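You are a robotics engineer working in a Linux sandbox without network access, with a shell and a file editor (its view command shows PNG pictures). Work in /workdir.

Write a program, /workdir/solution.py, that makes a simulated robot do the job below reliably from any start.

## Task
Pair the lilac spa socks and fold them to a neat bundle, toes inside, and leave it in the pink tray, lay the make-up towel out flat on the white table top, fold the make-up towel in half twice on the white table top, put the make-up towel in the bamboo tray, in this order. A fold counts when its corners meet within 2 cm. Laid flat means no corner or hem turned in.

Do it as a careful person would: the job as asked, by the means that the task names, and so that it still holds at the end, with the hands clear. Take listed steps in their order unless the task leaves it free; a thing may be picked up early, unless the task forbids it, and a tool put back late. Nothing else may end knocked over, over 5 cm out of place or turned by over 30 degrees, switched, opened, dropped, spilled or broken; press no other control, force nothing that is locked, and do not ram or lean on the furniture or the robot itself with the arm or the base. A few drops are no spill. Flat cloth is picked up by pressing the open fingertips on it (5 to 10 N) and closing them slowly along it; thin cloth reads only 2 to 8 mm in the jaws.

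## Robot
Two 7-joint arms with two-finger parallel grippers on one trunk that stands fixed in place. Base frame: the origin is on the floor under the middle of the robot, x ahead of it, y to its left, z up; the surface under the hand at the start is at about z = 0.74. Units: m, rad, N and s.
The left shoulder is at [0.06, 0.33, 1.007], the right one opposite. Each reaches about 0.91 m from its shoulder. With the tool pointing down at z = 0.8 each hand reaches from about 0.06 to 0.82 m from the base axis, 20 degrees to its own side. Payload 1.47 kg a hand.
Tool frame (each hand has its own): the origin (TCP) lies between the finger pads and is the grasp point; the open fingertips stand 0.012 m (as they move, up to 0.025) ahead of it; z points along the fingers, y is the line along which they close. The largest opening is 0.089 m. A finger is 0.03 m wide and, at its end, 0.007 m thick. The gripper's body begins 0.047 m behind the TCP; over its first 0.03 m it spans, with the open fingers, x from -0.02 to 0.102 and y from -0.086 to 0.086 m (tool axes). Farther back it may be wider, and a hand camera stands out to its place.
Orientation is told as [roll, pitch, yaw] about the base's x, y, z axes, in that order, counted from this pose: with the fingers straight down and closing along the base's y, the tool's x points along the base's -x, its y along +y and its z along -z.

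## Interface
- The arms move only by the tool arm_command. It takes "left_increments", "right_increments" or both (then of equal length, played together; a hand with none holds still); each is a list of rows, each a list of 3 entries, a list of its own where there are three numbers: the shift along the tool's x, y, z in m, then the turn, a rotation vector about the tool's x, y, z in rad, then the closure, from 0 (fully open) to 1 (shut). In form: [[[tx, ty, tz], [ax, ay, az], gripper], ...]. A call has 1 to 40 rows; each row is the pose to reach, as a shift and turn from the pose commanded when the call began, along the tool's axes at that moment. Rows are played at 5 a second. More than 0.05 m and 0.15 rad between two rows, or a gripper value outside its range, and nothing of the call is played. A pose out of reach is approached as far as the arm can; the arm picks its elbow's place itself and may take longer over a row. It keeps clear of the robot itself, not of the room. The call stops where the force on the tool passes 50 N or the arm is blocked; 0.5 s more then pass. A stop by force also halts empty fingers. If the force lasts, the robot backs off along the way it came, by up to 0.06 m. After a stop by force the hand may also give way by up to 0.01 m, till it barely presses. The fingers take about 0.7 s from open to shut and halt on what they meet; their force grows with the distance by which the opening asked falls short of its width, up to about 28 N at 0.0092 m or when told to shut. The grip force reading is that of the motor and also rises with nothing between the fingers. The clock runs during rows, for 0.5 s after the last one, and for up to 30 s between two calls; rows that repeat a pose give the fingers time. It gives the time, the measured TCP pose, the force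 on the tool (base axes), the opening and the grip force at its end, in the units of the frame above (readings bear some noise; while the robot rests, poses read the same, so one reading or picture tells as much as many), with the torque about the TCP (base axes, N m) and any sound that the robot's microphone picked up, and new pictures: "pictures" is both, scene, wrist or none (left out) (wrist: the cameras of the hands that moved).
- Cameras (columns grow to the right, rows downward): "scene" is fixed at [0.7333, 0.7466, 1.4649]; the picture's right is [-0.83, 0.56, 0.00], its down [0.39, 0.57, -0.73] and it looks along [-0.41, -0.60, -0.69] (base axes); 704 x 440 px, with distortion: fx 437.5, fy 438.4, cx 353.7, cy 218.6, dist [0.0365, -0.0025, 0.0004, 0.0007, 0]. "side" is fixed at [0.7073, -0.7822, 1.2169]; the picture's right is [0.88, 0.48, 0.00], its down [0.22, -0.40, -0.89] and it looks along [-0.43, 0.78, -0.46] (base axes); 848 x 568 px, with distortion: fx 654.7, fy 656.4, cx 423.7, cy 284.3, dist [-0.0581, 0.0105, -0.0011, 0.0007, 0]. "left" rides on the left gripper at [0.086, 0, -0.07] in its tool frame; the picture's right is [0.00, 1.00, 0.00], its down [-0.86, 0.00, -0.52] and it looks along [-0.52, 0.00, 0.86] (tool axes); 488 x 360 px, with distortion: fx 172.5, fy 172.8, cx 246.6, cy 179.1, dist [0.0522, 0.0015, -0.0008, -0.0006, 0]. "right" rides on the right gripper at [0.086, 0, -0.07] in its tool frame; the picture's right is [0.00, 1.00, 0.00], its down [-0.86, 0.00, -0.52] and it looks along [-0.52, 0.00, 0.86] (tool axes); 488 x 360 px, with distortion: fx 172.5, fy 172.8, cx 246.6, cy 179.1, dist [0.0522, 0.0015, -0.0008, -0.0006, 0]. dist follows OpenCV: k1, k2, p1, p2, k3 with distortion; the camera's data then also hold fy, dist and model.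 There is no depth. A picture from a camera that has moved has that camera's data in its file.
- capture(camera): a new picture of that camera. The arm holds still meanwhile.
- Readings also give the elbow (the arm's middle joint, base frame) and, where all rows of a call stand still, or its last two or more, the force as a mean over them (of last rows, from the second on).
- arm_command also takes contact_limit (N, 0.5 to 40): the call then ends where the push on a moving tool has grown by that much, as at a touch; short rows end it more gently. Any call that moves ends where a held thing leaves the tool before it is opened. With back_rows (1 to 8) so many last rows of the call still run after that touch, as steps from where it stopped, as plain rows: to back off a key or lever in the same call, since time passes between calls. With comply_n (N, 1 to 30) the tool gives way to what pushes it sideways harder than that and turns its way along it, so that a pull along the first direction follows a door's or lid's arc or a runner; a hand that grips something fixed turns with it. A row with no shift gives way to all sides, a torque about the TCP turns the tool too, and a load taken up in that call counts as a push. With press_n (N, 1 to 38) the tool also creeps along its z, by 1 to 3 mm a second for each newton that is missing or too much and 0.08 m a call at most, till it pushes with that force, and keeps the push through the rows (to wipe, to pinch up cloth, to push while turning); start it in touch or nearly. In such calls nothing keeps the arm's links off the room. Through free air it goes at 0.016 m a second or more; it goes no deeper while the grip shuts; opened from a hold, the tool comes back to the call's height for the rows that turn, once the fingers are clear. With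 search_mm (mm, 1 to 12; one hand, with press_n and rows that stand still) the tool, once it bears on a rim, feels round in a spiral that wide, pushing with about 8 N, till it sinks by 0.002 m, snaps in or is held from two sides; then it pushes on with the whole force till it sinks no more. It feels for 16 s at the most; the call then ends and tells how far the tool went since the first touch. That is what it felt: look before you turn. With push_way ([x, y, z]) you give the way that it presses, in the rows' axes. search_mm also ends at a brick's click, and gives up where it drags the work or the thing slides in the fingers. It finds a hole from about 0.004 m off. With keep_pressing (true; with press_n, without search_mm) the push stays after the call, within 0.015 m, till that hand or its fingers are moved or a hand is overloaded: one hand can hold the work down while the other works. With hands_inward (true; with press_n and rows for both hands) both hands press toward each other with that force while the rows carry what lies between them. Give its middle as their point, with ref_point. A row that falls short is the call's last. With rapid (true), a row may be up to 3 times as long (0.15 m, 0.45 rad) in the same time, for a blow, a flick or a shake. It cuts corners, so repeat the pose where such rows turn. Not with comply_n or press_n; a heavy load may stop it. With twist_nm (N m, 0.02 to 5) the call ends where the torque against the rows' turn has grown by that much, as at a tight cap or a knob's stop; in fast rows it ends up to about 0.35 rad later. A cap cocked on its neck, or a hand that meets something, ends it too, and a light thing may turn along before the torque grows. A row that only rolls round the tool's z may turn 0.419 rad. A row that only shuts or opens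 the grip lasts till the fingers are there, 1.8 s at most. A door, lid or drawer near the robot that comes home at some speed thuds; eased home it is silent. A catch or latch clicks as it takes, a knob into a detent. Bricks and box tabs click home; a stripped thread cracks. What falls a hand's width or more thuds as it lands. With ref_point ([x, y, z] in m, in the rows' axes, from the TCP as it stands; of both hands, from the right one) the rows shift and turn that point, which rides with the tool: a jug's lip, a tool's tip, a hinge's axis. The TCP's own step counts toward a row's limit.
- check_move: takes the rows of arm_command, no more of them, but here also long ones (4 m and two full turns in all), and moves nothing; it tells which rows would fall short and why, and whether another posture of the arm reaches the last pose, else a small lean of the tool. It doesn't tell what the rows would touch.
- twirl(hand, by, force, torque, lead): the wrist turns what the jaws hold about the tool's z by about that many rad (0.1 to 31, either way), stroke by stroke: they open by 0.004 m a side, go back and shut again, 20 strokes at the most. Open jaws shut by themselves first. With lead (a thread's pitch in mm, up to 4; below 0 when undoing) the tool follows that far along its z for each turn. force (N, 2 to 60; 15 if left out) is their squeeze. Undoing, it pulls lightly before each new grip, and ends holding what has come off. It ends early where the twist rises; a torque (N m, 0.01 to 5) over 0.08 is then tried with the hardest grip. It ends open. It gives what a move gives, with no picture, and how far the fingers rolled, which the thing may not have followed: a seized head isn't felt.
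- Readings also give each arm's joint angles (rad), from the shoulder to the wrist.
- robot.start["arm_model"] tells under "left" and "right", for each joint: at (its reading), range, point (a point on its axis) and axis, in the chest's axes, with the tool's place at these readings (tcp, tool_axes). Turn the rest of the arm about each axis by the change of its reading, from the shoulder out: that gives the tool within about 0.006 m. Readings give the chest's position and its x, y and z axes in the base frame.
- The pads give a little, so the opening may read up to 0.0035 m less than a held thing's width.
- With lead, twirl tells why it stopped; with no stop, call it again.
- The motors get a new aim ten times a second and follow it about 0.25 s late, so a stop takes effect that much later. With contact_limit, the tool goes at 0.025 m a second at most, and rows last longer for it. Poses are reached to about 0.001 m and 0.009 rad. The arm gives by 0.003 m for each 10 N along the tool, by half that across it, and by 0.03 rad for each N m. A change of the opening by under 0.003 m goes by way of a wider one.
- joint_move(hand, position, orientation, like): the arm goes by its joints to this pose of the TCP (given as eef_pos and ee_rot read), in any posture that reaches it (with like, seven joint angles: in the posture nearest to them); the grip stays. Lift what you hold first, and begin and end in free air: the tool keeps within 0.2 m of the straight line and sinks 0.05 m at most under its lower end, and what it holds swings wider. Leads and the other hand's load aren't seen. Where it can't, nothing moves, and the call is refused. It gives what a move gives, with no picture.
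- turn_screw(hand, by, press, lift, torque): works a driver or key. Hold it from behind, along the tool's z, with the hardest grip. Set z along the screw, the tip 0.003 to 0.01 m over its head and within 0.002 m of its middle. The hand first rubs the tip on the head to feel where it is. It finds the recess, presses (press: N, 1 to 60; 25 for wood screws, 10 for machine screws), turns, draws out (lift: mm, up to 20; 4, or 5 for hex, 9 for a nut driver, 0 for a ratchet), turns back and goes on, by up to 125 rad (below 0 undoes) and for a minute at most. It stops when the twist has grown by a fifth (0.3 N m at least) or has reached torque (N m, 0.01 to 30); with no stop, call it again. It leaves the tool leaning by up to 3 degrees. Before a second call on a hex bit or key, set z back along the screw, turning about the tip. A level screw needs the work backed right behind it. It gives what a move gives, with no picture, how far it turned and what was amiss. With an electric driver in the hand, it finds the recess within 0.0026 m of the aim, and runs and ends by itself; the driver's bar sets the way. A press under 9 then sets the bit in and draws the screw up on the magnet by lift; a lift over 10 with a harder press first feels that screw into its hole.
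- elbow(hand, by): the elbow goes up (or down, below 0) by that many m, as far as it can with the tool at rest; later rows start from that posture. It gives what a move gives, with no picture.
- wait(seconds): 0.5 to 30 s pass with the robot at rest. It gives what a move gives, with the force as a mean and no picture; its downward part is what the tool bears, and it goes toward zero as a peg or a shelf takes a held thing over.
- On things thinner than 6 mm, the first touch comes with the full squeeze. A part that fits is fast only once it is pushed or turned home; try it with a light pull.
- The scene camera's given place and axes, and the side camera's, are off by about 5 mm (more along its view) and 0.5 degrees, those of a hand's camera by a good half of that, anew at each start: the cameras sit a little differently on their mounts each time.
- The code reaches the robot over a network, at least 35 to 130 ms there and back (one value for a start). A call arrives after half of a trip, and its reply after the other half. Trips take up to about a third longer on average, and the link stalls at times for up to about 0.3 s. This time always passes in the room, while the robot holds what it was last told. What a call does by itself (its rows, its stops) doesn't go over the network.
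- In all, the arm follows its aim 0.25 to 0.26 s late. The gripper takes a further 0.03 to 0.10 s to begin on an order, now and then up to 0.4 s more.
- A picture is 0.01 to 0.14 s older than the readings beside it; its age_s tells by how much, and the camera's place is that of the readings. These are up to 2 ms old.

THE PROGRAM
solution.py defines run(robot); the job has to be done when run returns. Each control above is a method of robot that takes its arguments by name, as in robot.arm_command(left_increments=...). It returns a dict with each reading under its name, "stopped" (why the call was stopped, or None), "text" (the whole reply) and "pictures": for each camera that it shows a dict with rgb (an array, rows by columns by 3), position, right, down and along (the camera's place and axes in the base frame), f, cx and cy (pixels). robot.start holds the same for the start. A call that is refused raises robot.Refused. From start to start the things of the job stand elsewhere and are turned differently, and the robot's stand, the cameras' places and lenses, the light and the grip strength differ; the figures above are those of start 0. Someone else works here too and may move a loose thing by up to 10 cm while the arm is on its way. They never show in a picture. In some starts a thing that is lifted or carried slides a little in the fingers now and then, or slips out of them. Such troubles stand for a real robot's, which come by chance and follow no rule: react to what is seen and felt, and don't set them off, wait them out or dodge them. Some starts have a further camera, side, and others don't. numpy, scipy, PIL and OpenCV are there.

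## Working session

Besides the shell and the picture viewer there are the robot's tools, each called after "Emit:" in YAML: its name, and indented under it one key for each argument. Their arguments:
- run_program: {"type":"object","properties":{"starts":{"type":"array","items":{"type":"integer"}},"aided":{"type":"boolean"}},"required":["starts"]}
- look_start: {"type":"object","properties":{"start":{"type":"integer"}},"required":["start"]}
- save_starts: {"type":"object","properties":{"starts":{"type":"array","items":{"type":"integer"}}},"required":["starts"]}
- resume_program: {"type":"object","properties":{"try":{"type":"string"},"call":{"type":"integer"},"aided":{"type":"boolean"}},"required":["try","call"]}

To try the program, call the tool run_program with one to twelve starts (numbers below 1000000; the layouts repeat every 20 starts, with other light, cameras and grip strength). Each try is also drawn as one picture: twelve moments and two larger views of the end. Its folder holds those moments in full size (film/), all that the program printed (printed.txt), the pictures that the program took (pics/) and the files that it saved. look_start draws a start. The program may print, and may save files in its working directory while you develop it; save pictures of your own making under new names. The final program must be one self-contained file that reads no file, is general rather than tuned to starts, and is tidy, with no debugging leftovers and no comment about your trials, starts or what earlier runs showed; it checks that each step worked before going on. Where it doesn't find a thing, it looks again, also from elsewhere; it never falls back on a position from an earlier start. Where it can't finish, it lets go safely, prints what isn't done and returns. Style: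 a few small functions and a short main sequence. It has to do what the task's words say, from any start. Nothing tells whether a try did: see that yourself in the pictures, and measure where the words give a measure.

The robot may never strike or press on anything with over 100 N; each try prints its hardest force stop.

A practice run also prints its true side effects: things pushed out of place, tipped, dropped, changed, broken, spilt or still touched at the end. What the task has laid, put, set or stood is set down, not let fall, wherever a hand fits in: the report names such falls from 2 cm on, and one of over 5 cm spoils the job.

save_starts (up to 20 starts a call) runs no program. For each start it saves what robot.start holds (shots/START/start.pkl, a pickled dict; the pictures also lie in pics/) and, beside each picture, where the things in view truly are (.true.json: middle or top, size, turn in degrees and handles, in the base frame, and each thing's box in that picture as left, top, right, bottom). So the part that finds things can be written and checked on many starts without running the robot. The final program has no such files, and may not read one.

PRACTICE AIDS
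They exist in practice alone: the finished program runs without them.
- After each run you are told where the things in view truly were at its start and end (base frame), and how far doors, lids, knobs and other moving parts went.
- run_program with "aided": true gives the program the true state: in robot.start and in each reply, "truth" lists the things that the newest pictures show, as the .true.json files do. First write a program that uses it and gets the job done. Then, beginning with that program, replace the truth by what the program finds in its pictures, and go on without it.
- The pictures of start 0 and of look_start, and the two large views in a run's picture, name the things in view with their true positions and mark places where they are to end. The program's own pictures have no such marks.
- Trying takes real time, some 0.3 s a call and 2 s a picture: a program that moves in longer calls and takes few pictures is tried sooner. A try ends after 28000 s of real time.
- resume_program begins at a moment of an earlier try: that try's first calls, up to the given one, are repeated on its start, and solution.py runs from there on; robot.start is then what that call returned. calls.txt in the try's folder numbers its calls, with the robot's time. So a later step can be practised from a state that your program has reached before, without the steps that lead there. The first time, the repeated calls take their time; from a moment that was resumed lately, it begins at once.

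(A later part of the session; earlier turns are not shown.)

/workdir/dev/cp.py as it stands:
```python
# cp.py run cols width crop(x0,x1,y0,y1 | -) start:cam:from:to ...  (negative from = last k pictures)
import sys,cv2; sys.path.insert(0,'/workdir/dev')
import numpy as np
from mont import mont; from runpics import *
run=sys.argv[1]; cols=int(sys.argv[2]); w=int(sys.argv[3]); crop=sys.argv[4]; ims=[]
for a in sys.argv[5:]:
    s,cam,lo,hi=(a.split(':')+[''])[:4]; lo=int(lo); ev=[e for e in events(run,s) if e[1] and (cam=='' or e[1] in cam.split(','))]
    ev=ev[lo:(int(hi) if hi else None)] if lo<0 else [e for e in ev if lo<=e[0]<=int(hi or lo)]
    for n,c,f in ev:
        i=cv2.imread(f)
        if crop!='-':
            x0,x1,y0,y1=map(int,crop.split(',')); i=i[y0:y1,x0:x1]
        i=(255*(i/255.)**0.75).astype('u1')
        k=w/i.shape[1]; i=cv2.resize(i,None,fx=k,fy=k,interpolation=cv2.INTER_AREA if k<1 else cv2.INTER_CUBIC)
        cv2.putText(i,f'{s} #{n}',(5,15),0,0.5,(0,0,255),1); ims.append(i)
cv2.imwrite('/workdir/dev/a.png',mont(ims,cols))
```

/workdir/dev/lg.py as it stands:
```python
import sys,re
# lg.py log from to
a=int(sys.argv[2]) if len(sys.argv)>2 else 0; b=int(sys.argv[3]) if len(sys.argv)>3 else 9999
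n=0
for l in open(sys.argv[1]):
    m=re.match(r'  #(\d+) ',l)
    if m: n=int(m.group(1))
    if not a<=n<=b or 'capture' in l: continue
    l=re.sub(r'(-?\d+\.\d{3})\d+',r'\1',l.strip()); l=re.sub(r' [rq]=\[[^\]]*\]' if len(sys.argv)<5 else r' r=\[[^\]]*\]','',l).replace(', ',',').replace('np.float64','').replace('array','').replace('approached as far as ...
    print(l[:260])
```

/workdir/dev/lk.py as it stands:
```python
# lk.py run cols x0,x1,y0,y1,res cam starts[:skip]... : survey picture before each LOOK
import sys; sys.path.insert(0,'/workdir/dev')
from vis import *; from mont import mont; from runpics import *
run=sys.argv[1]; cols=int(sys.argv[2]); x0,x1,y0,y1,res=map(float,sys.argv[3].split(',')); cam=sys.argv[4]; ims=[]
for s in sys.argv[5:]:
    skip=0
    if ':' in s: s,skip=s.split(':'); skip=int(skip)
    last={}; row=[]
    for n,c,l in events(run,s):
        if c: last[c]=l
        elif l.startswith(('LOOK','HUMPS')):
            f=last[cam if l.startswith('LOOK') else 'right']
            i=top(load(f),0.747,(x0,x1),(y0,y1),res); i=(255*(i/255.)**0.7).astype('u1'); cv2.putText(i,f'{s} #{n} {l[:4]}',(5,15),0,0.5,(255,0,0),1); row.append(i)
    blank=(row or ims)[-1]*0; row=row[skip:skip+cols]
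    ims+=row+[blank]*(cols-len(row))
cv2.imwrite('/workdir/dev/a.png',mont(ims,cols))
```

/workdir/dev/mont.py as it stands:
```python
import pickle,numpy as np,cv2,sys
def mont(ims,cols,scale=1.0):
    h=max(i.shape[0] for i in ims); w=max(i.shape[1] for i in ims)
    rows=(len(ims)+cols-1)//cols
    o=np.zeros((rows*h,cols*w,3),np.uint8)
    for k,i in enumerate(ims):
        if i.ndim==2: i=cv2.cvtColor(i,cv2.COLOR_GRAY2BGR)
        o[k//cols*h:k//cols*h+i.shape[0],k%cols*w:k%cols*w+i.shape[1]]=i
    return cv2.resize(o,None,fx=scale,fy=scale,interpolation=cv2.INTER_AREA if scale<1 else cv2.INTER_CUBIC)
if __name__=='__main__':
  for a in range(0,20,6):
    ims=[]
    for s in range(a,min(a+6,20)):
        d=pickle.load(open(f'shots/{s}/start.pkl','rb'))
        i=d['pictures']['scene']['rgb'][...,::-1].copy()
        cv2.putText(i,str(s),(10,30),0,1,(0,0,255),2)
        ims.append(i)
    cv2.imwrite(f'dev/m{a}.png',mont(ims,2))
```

View /workdir/dev/a.png

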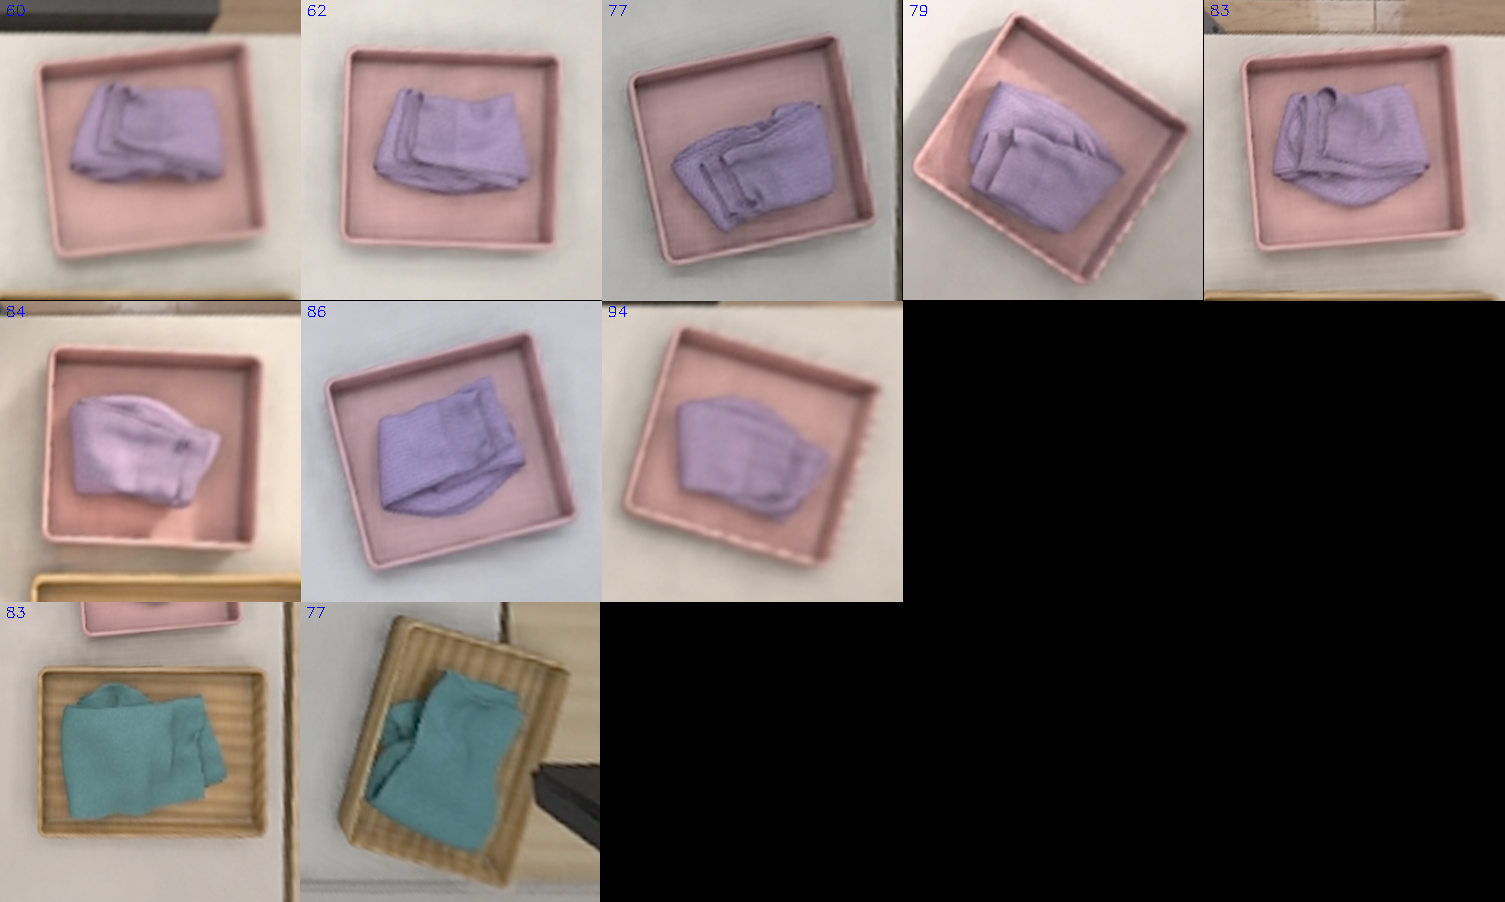

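```bash
cd /workdir; python dev/lg.py runs/011_start79/log.txt 196 204 | cut -c1-190;  python dev/lg.py runs/011_start79/log.txt 232 247 | cut -c1-190; python dev/lg.py runs/011_start81/log.txt 26 36 q| cut -c1-330;  grep -E "^  #(3[0-9]|7[0-9]) " runs/011_start81/log.txt | grep -E "reach|limit" | cut -c1-700; python dev/lk.py 011 5 0.2,0.8,-0.42,0.38,0.0025 right 75 81 91; cp dev/a.png dev/b.png;  python dev/cp.py 011 5 320 - 75:side,scene,left,right:12:22 91:side,scene,left,right:12:22; python - <<'E'
import cv2,numpy as np
a=cv2.imread('/workdir/dev/a.png');b=cv2.imread('/workdir/dev/b.png')
W=max(a.shape[1],b.shape[1]); p=lambda i: np.pad(i,((0,0),(0,W-i.shape[1]),(0,0)))
cv2.imwrite('/workdir/dev/a.png',np.vstack([p(b),p(a)]))
E
```

```text
#196 [333.4|3] arm 9  L p=[0.425,0.113,0.873] F=[0.5,0.7,0.4] w=0.046 g=0.0 R p=[0.362,-0.307,0.873] F=[0.3,0.1,0.3] w=0.045 g=0.1
UNMOVED left 0 0.005
UNMOVED right 0 0.005
#199 [335.7|3] arm 5  L p=[0.427,0.112,0.770] F=[0.1,0.6,0.9] w=0.046 g=0.3 R p=[0.360,-0.306,0.769] F=[0.2,0.5,0.2] w=0.045 g=0.0
#200 [337.0|5] arm 4 {'press_n': 6} L p=[0.427,0.112,0.768] F=[-0.6,-0.3,4.6] w=0.046 g=0.9 R p=[0.361,-0.305,0.766] F=[-1.1,-0.6,6.5] w=0.046 g=0.9
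THICK 0.005 0.001 [0. 0.]
THICK 0.004 0.001 [-0.  0.]
#201 [339.4|10] arm 9 {'press_n': 6} L p=[0.440,0.094,0.770] F=[-1.7,0.2,6.3] w=0.005 g=20.5 R p=[0.378,-0.292,0.768] F=[-0.6,-1.9,6.3] w=0.0 g=15.5
#202 [340.4|4] arm 2  L p=[0.440,0.095,0.779] F=[-0.3,0.4,-0.4] w=0.005 g=20.4 R p=[0.377,-0.291,0.778] F=[-0.6,-0.3,-0.3] w=0.0 g=15.8
MISHAP the fingers caught no cloth
#203 [342.8|9] arm 8  R p=[0.376,-0.312,0.898] F=[-0.3,0.4,0.8] w=0.025 g=0.0
#204 [344.6|7] joi 0 {'hand': 'right','position': [0.43,-0.25,1.18],'orientation': [0,0,3.141],'like': [0.2,-0.3,0,1.8,0,1.6,0.2]} L p=[0.440,0.095,0.779] F=[-0.2,0.3,-0.4] w=0.005 g=20.5 R 
#232 [385.7|3] arm 10  L p=[0.603,0.142,0.873] F=[0.3,-0.1,-0.2] w=0.045 g=0.0 R p=[0.637,-0.283,0.875] F=[0.1,-0.5,0.4] w=0.045 g=0.2
UNMOVED left 0 0.004
UNMOVED right 0 0.003
#235 [387.9|2] arm 5  L p=[0.604,0.142,0.770] F=[-0.4,0.2,0.2] w=0.045 g=0.0 R p=[0.636,-0.285,0.77] F=[0.0,-0.9,-0.1] w=0.045 g=0.0
#236 [389.3|4] arm 4 {'press_n': 6} L p=[0.605,0.142,0.766] F=[-0.4,-0.3,4.9] w=0.046 g=0.7 R p=[0.637,-0.285,0.766] F=[-0.7,-0.6,5.3] w=0.046 g=0.9
THICK 0.004 0.001 [ 0. -0.]
THICK 0.004 0.001 [-0. -0.]
#237 [391.7|10] arm 9 {'press_n': 6} L p=[0.593,0.124,0.768] F=[0.9,1.3,6.1] w=0.002 g=27.8 R p=[0.623,-0.270,0.767] F=[2.5,-1.6,6.3] w=0.003 g=27.3
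#238 [393.4|5] arm 2  L p=[0.592,0.124,0.775] F=[1.3,0.2,0.3] w=0.002 g=27.7 R p=[0.621,-0.269,0.776] F=[0.0,-1.0,-0.5] w=0.003 g=27.9
#242 [397.4|17] arm 12  L p=[0.499,0.081,1.144] F=[-0.3,0.6,-0.4] w=0.002 g=27.6 R p=[0.502,-0.277,1.144] F=[-0.1,-0.1,-0.8] w=0.003 g=27.9
#243 [399.8|12] arm 11 {'contact_limit': 1.8} L p=[0.501,0.118,1.145] F=[0.3,0.0,-0.2] w=0.0 g=19.2 R p=[0.501,-0.314,1.144] F=[0.2,-0.2,-1.0] w=0.003 g=27.9 stopped in row 8 (right hand): t
SPAN 0.433
#244 [402.2|11] arm 9  L p=[0.283,0.111,1.089] F=[-0.6,-0.3,0.3] w=0.0 g=19.3 R p=[0.284,-0.307,1.088] F=[-0.2,0.4,-1.2] w=0.003 g=27.8
#245 [407.3|23] arm 19  L p=[0.626,0.113,0.774] F=[0.9,0.6,0.0] w=0.0 g=19.4 R p=[0.625,-0.308,0.775] F=[-0.6,-0.2,0.0] w=0.003 g=27.5
#247 [410.9|9] arm 9  L p=[0.652,0.138,0.894] F=[-0.1,-0.4,-0.6] w=0.026 g=0.0 R p=[0.650,-0.333,0.895] F=[0.1,-0.3,-0.5] w=0.029 g=0.1
#26 [44.8|6] arm 13  L p=[0.690,-0.184,0.881] q=[0.6,1.2,0.3,0.7,-0.9,0.9,1.1] F=[-0.2,0.5,-0.3] w=0.041 g=0.1 R p=[0.436,-0.174,0.878] q=[0.7,-0.1,-0.3,2.4,-0.0,0.8,0.4] F=[0.3,0.4,0.0] w=0.041 g=0.1
UNMOVED left 0 0.001
UNMOVED right 0 -0.000
#29 [47.9|6] arm 5  L p=[0.686,-0.185,0.776] q=[0.7,1.3,0.3,0.7,-0.9,0.8,1.2] F=[-0.5,-0.6,-0.2] w=0.041 g=0.1 R p=[0.436,-0.171,0.773] q=[0.7,0.2,-0.3,2.5,0.2,0.5,0.2] F=[-1.1,0.2,-0.2] w=0.041 g=0.0
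#30 [49.3|8] arm 4 {'press_n': 6} L p=[0.692,-0.185,0.770] q=[0.7,1.4,0.3,0.6,-0.9,0.8,1.2] F=[-0.9,0.8,3.5] w=0.042 g=1.0 R p=[0.436,-0.171,0.765] q=[0.7,0.2,-0.3,2.5,0.2,0.5,0.2] F=[-2.0,0.1,3.5] w=0.041 g=0.4
#31 [50.7|11] arm 4 {'press_n': 6} L p=[0.694,-0.185,0.771] q=[0.7,1.3,0.2,0.7,-0.9,0.7,1.3] F=[-1.8,0.9,6.7] w=0.042 g=1.0 R p=[0.436,-0.170,0.764] q=[0.7,0.2,-0.2,2.5,0.2,0.5,0.2] F=[-0.5,0.2,5.8] w=0.041 g=0.1
THICK 0.005 0.004 [0.51 0.01]
THICK 0.002 0.004 [-0. -0.]
#32 [53.1|23] arm 9 {'press_n': 6} L p=[0.693,-0.169,0.769] q=[0.7,1.3,0.2,0.7,-0.9,0.8,1.3] F=[-1.6,-0.2,5.0] w=0.002 g=27.6 R p=[0.436,-0.151,0.766] q=[0.6,0.2,-0.2,2.5,0.3,0.4,0.2] F=[0.6,-1.8,4.5] w=0.002 g=27.6
#33 [54.1|13] arm 2  L p=[0.693,-0.167,0.776] q=[0.7,1.3,0.2,0.7,-0.9,0.9,1.3] F=[-0.1,0.1,-0.7] w=0.002 g=28.0 R p=[0.435,-0.152,0.775] q=[0.6,0.2,-0.2,2.5,0.3,0.5,0.2] F=[0.3,-0.7,0.4] w=0.002 g=27.8
  #37 [56.0|19] arm 21  L p=[0.6838, -0.1531, 0.8203] r=[-0.087, 0.677, 3.128] q=[0.5, 1.2, 0.7, 0.9, -1.4, 1.0, 1.4] F=[0.1, -0.7, -0.6] w=0.0025 g=27.9 R p=[0.4355, -0.1474, 0.8034] r=[-0.091, -0.003, -3.131] q=[0.7, 0.1, -0.2, 2.5, 0.2, 0.6, 0.2] F=[-0.2, 0.6, 0.3] w=0.0028 g=27.7 right hand out of reach, approached as far as the arm can: row 2 (row 2: the arm would meet the other arm; short by 0.023 m and 0.0 rad)
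  #38 [56.8|8] arm 3  L p=[0.6823, -0.1534, 0.8205] r=[-0.087, 0.677, 3.128] q=[0.5, 1.2, 0.7, 0.9, -1.4, 1.0, 1.4] F=[-0.3, -0.2, 0.0] w=0.0025 g=27.4 left hand out of reach, approached as far as the arm can: row 1 (row 1: the arm would meet the other arm; short by 0.032 m and 0.0 rad)
  #39 [58.6|12] arm 8  R p=[0.4377, -0.1691, 0.8407] r=[-0.093, -0.003, -3.133] q=[0.6, -0.0, -0.3, 2.5, 0.1, 0.7, 0.3] F=[-0.7, 0.9, -0.3] w=0.0286 g=0.0 right hand out of reach, approached as far as the arm can: row 5 (row 5: the arm would meet the other arm; short by 0.018 m and 0.0 rad)
  #77 [129.2|21] arm 22  L p=[0.6735, -0.0952, 0.9459] r=[-0.028, 0.639, -3.075] q=[0.4, 0.8, 0.4, 1.2, -1.0, 0.9, 1.3] F=[4.3, -1.0, 3.5] w=0.0023 g=28.2 R p=[0.4452, -0.0924, 0.9502] r=[-0.105, 0.054, -3.074] q=[0.5, -0.1, 0.1, 2.2, 0.1, 0.9, 0.4] F=[1.8, -2.3, -0.9] w=0.0029 g=27.5 the left wrist leant on something, up to 50 N stopped in row 10 (right hand): the force on the tool passed its limit at 50 N (the readings are from after the stop); the commanded pose is now the measured one
  #78 [130.5|9] arm 3  L p=[0.6721, -0.0972, 0.9449] r=[-0.031, 0.633, -3.077] q=[0.4, 0.8, 0.4, 1.2, -1.0, 0.9, 1.3] F=[0.4, -0.2, -0.5] w=0.0023 g=27.8 left hand out of reach, approached as far as the arm can: row 1 (row 1: the arm would meet the other arm; short by 0.029 m and 0.0 rad) the left wrist leant on something, up to 14 N
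```

View /workdir/dev/a.png

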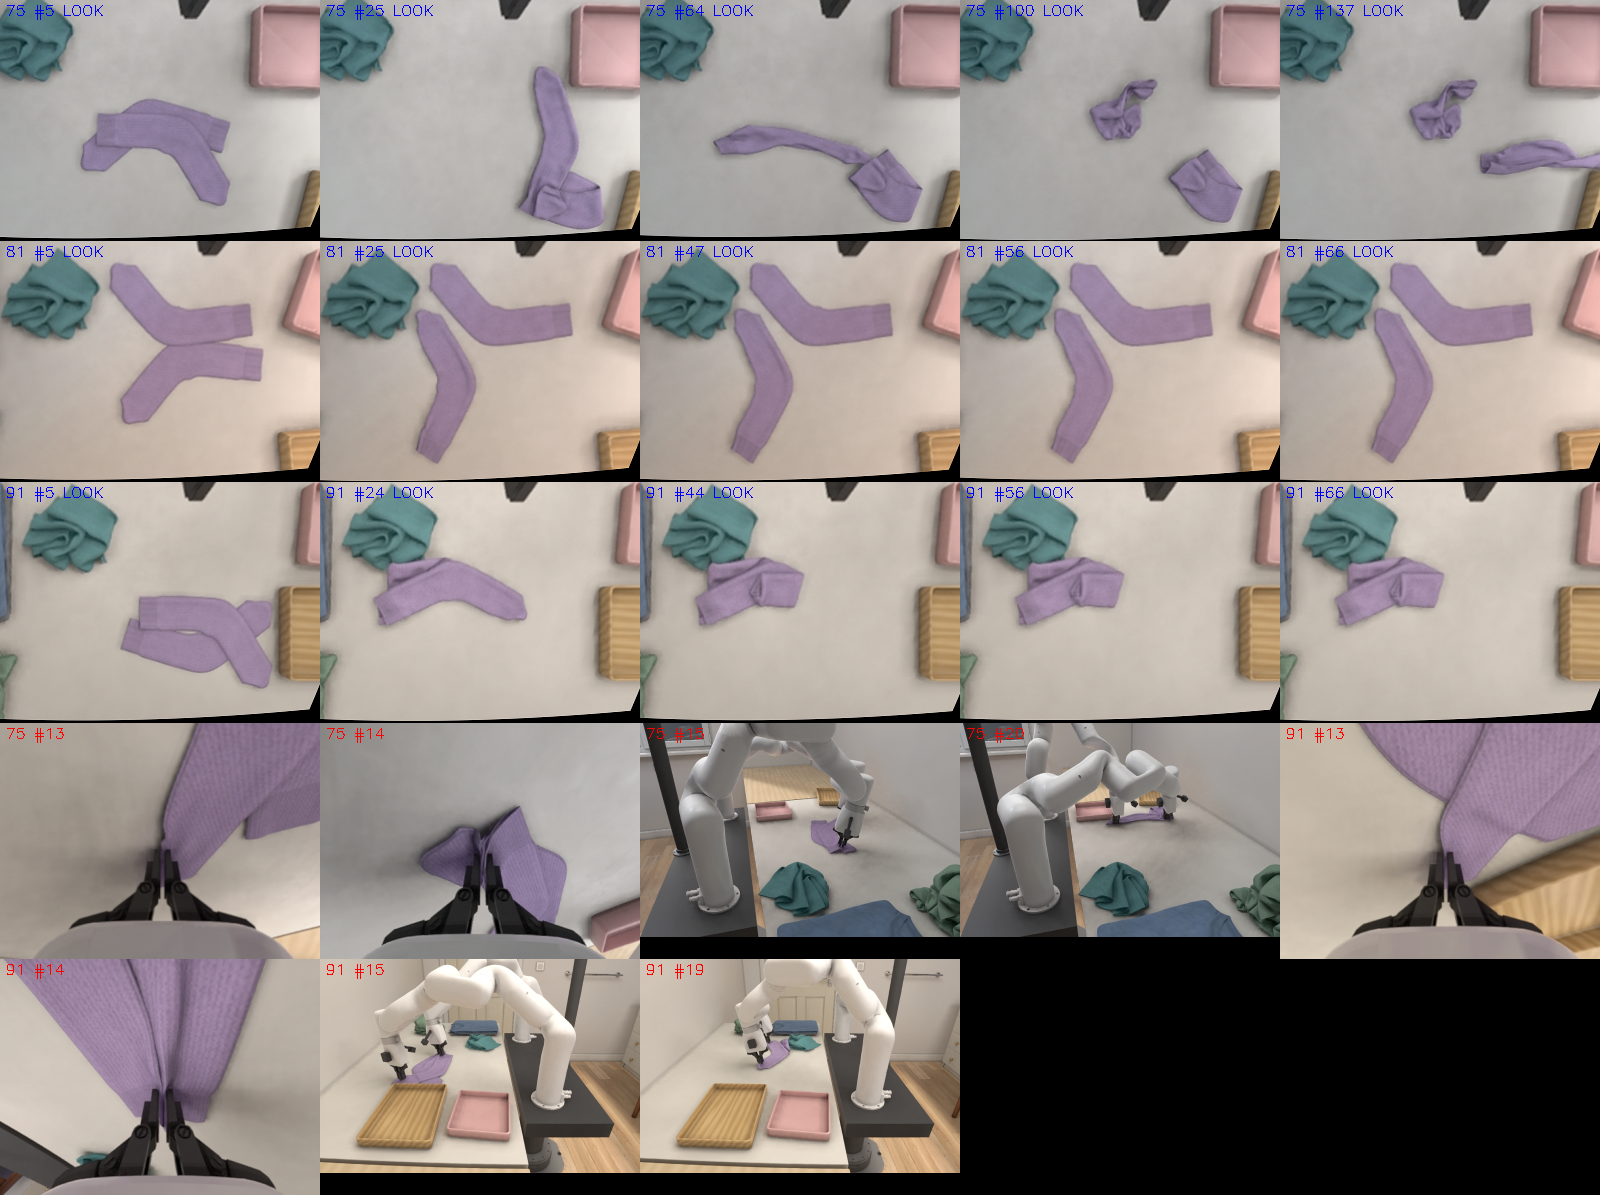

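```bash
cd /workdir; ls runs | tr '\n' ' '; python dev/lk.py 010 7 0.2,0.8,-0.42,0.38,0.003 right 44 48 50 51 55 59; ls old/src2; grep -n "def lay_out" -A32 old/src2/g_socks.py | head -70; grep -n "^def " old/src2/g_socks.py
```

```text
002_start0 003_start0 003_start3 004_start0 004_start5 005_start0 005_start10 005_start14 005_start3 005_start7 005_start8 006_start0 006_start10 006_start12 006_start16 006_start23 006_start28 006_start34 006_start37 006_start39 006_start7 007_start0 007_start10 007_start25 007_start28 007_start3 007_start32 007_start34 007_start7 008_start0 008_start28 008_start3 008_start32 008_start34 008_start7 009_start0 009_start12 009_start17 009_start2 009_start23 009_start28 009_start32 009_start34 009_start39 009_start7 010_start40 010_start41 010_start42 010_start43 010_start44 010_start45 010_start48 010_start50 010_start51 010_start55 010_start57 010_start59 011_start60 011_start62 011_start70 011_start75 011_start77 011_start79 011_start81 011_start83 011_start84 011_start86 011_start91 011_start94 a_head.py
b_geo.py
c_see.py
d_sock_see.py
e_arms.py
f_cloth.py
g_socks.py
h_towel.py
i_main.py
7:def sock_room(taken):
12:def set_out(arms, mask, taken, sock, other):
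30:def untangle(arms, mask, taken):
40:def pair_up(arms, mask, taken, sock, base):
57:def bring_together(arms, table, mask, socks, fussy):
72:def fold_end(arms, mask, outward, turn, under):
81:def stow_socks(arms, mask, bundle, hollow):
100:def sock_job(arms):
```

View /workdir/dev/a.png

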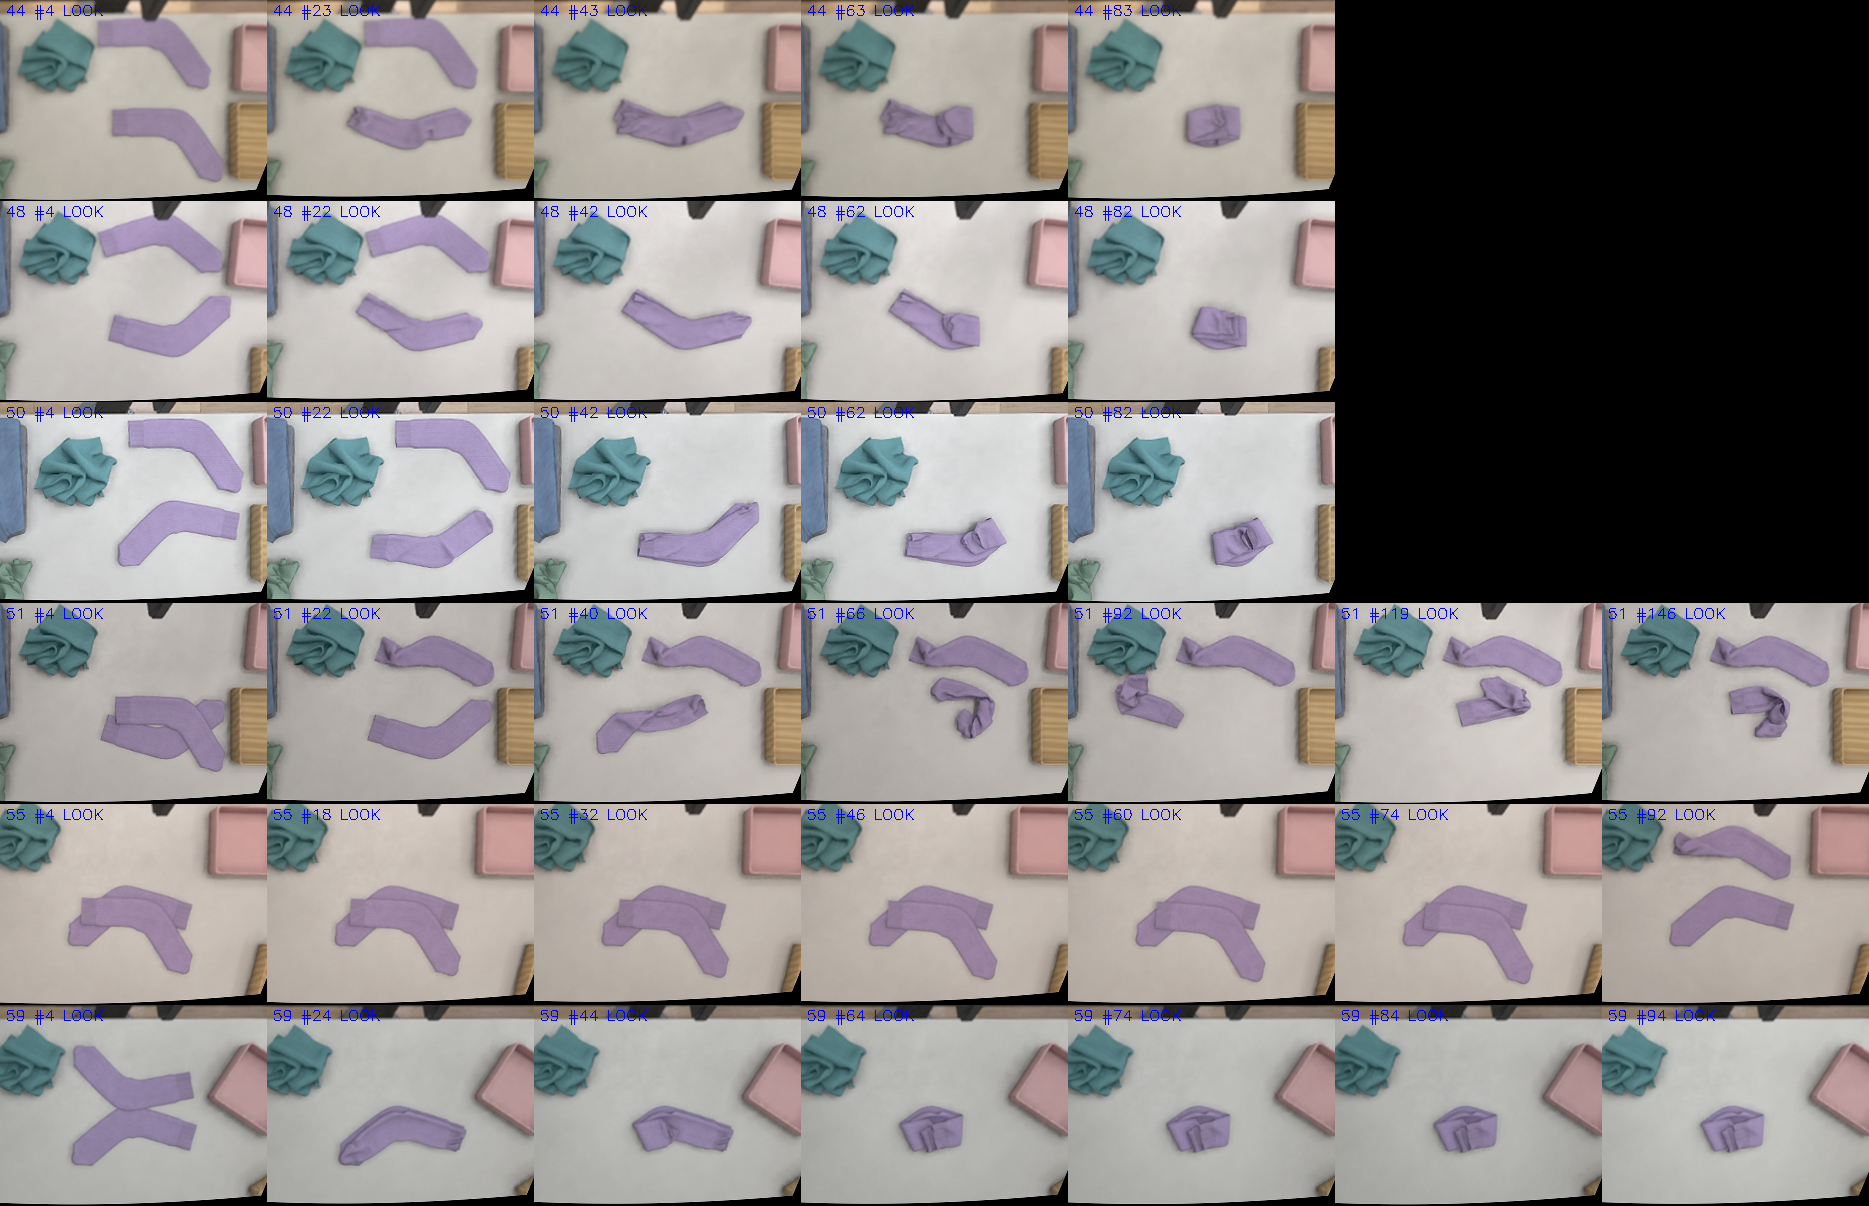

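```bash
cd /workdir; sed -n 1,70p old/src2/g_socks.py; grep -n "def drape" -A12 old/src2/f_cloth.py; grep -v '^  #' runs/010_start51/log.txt | grep -v -E '^(UNMOVED|THICK)' | cut -c1-150 | head -30; python dev/cp.py 010 6 310 60,660,0,420 51:side,scene:5:100 55:side,scene:75:92 44:side,scene:5:22
```

```text
# ---------------------------------------------------------------- the socks

SOCK_AREA = 0.034
FLAP = 0.128


def sock_room(taken):
    """The middle of a place where a sock has room at both ends."""
    return free_spot(taken, box(0.21, 0.48), (0.5, 0.0))


def set_out(arms, mask, taken, sock, other):
    """Lifts a sock by its freer end and lays it in a roomy place, with its cuff on the same side as the other's."""
    taken = taken | paint(other.shape)
    name = max(("cuff", "toe"), key=lambda name: min(sample(clearance(taken), sock.end(name)[0])[0], 0.05))
    room, chord = sock_room(taken), Y * np.sign(other.chord[1])
    target = sock_at(room, chord, int(np.sign(chord[1] * (room[0] - 0.5))) or 1)
    (tip, outward), (goal, onward) = sock.end(name), target.end(name)
    hand = "left" if tip[1] + goal[1] > 0 else "right"
    turn = wrap(heading(onward) - heading(outward) + math.pi * (target.side != sock.side))
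    nip = Nip(hand, tip, -outward, 0.032, 0.004, turn, goal)
    take(arms, [nip], "sock", mask)
    arms.move({hand: [Pose(at(nip.point + 0.4 * (sock.centre - tip), 0.14)), Pose(at(sock.centre, 0.4)),
                      Pose(at(room, 0.42), nip.yaw + turn, (0, 0))]})
    trailing = unit(target.centre - goal - 0.1 * onward)
    drape(arms, {hand: goal - nip.depth * onward}, trailing, 0.32)
    let_go(arms, {hand: 0.02 * onward})


def untangle(arms, mask, taken):
    """Hangs a crumpled sock by one end and draws it out on the table."""
    upper = pick_up_heap(arms, mask, taken, in_middle=False)
    release_upper(arms, upper, catch_tip(arms, OTHER[upper], "sock"))
    hand, room = OTHER[upper], sock_room(taken)
    arms.move({hand: [Pose(at(room, 0.44), SIGN[hand] * math.pi, (0, 0))], upper: [parked(upper)]})
    drape(arms, {hand: room + 0.16 * SIGN[hand] * Y}, -SIGN[hand] * Y, 0.3)
    let_go(arms, {hand: 0.02 * SIGN[hand] * Y})


def pair_up(arms, mask, taken, sock, base):
    """Lifts a sock by both ends of its hollow side and lays it, turned over if need be, on the other."""
    clear, turn = clearance(taken), wrap(heading(base.chord) - heading(sock.chord))
    nips, ends = [], {}
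    for hand, name in zip(HANDS, ("cuff", "toe") if sock.chord[1] > 0 else ("toe", "cuff")):
        inset = max((0.015, 0.03, 0.045, 0.06), key=lambda inset: min(
            sample(clear, sock.hollow_edge(name, inset) + 0.015 * sock.hollow)[0], 0.03))
        nips.append(Nip(hand, sock.hollow_edge(name, inset), -sock.hollow, 0.03, 0.004, turn))
        ends[hand] = base.hollow_edge(name, inset) - 0.027 * base.hollow
    take(arms, nips, "sock", mask)
    arms.move({nip.hand: [Pose(at(nip.point + 0.005 * nip.inward, 0.035)),
                          Pose(at(nip.point + 0.06 * nip.inward, 0.185)),
                          Pose(at(ends[nip.hand] - 0.1 * base.hollow, 0.19), nip.yaw + turn)] for nip in nips}, 0.15)
    drape(arms, ends, -base.hollow, 0.127, under=0.004)
    let_go(arms, {hand: 0.02 * base.hollow for hand in HANDS})


def bring_together(arms, table, mask, socks, fussy):
    """One step towards socks that lie on each other in a roomy place."""
    taken = table.taken(but=mask)
    near, far = sorted(socks, key=lambda sock: gap(sock.centre, (0.5, 0.0)))
    if area(paint(near.shape) & paint(far.shape)) > 0.004:
        upper = upper_sock(table, socks)
        return set_out(arms, mask, taken, upper, far if upper is near else near)
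    for base, sock in ((near, far), (far, near)):
        room = sample(clearance(taken), [base.cuff, base.toe]).min()
        dbg("BASE?", base.centre.round(3), round(float(room), 3))
        if base.chord[1] * sock.chord[1] > 0 and (room > 0.05 and abs(base.centre[0] - 0.5) < 0.12 or not fussy):
            return pair_up(arms, mask, taken, sock, base)
    return set_out(arms, mask, taken, near, far)

138:def drape(arms, ends, trailing, hang, under=0.0):
139-    """Lays cloth that hangs so far from the hands, by drawing it to their end points while it trails behind."""
140-    arms.move({hand: [Pose(at(end + (hang + 0.08) * trailing, hang + 0.06), None, 0.3 * trailing), Pose(), Pose()]
141-               for hand, end in ends.items()}, 0.17)
142-    arms.move({hand: [Pose(at(end + (hang - 0.03) * trailing, hang - 0.03)),
143-                      Pose(at(end + 0.03 * trailing, under + 0.025), None, 0.2 * trailing),
144-                      Pose(at(end, under + 0.01))] for hand, end in ends.items()}, 0.14)
145-    shots(arms, [])
146-
147-
148-def stretch(arms, y, most):
149-    """Draws the hands apart until the cloth between them is taut; gives their places for a little slack."""
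150-    arms.move({hand: [Pose([*arms.place(hand)[:1], y + SIGN[hand] * most / 2, arms.place(hand)[2]])]
LOOK 4 0 0.0583 0.372 0.207 0.57 [([0.524, 0.121], 1, -119)]
TWO 0.972 [([0.632, 0.084], -1, -79), ([0.525, 0.125], 1, -120)]
LOOK 22 0 0.061 0.38 0.156 0.534 [([0.633, 0.084], -1, -79)]
TWO 0.861 [([0.633, 0.084], -1, -79), ([0.329, 0.069], -1, 83)]
BASE? [0.589 0.075] 0.023
BASE? [0.373 0.063] 0.026
LOOK 40 0 0.0529 0.351 0.115 0.339 [([0.331, 0.065], -1, 106)]
TWO 0.727 [([0.329, 0.069], -1, 83), ([0.54, -0.112], -1, 111)]
TIP [ 0.452 -0.041  1.272] 0.178
LOOK 66 0 0.0436 0.351 0.115 0.509 [([0.328, 0.067], -1, 88)]
TWO 0.606 [([0.328, 0.067], -1, 84), ([0.396, 0.081], 1, -145)]
TIP [ 0.435 -0.008  1.172] 0.278
LOOK 92 0 0.0446 0.351 0.115 0.489 [([0.326, 0.061], -1, 88)]
TWO 0.413 [([0.331, 0.069], -1, 98), ([0.335, -0.026], 1, -73)]
TIP [ 0.45  -0.056  1.12 ] 0.33
LOOK 119 0 0.0458 0.352 0.115 0.486 [([0.327, 0.066], -1, 88)]
TWO 0.704 [([0.33, 0.07], 1, -100), ([0.496, 0.113], -1, -28)]
TIP [ 0.457 -0.041  1.256] 0.194
LOOK 146 0 0.0425 0.351 0.116 0.524 [([0.328, 0.067], -1, 88)]
TWO 0.603 [([0.336, 0.064], -1, 119), ([0.34, 0.113], 1, -105)]
TIP [0.476 0.014 1.188] 0.262
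LOOK 173 0 0.0446 0.351 0.115 0.459 [([0.327, 0.063], -1, 94)]
TWO 0.714 [([0.328, 0.069], -1, 93), ([0.486, -0.084], -1, -48)]
TIP [ 0.468 -0.018  1.136] 0.314
LOOK 199 0 0.0449 0.351 0.115 0.523 [([0.338, 0.11], 1, -105)]
TWO 0.586 [([0.329, 0.068], 1, -76), ([0.351, -0.049], 1, -57)]
TIP [ 0.51  -0.033  1.172] 0.278
LOOK 225 0 0.0456 0.351 0.116 0.408 [([0.329, 0.064], -1, 101)]
TWO 0.469 [([0.362, 0.011], -1, 114), ([0.339, 0.113], 1, -105)]
TIP [ 0.458 -0.037  1.152] 0.298
```

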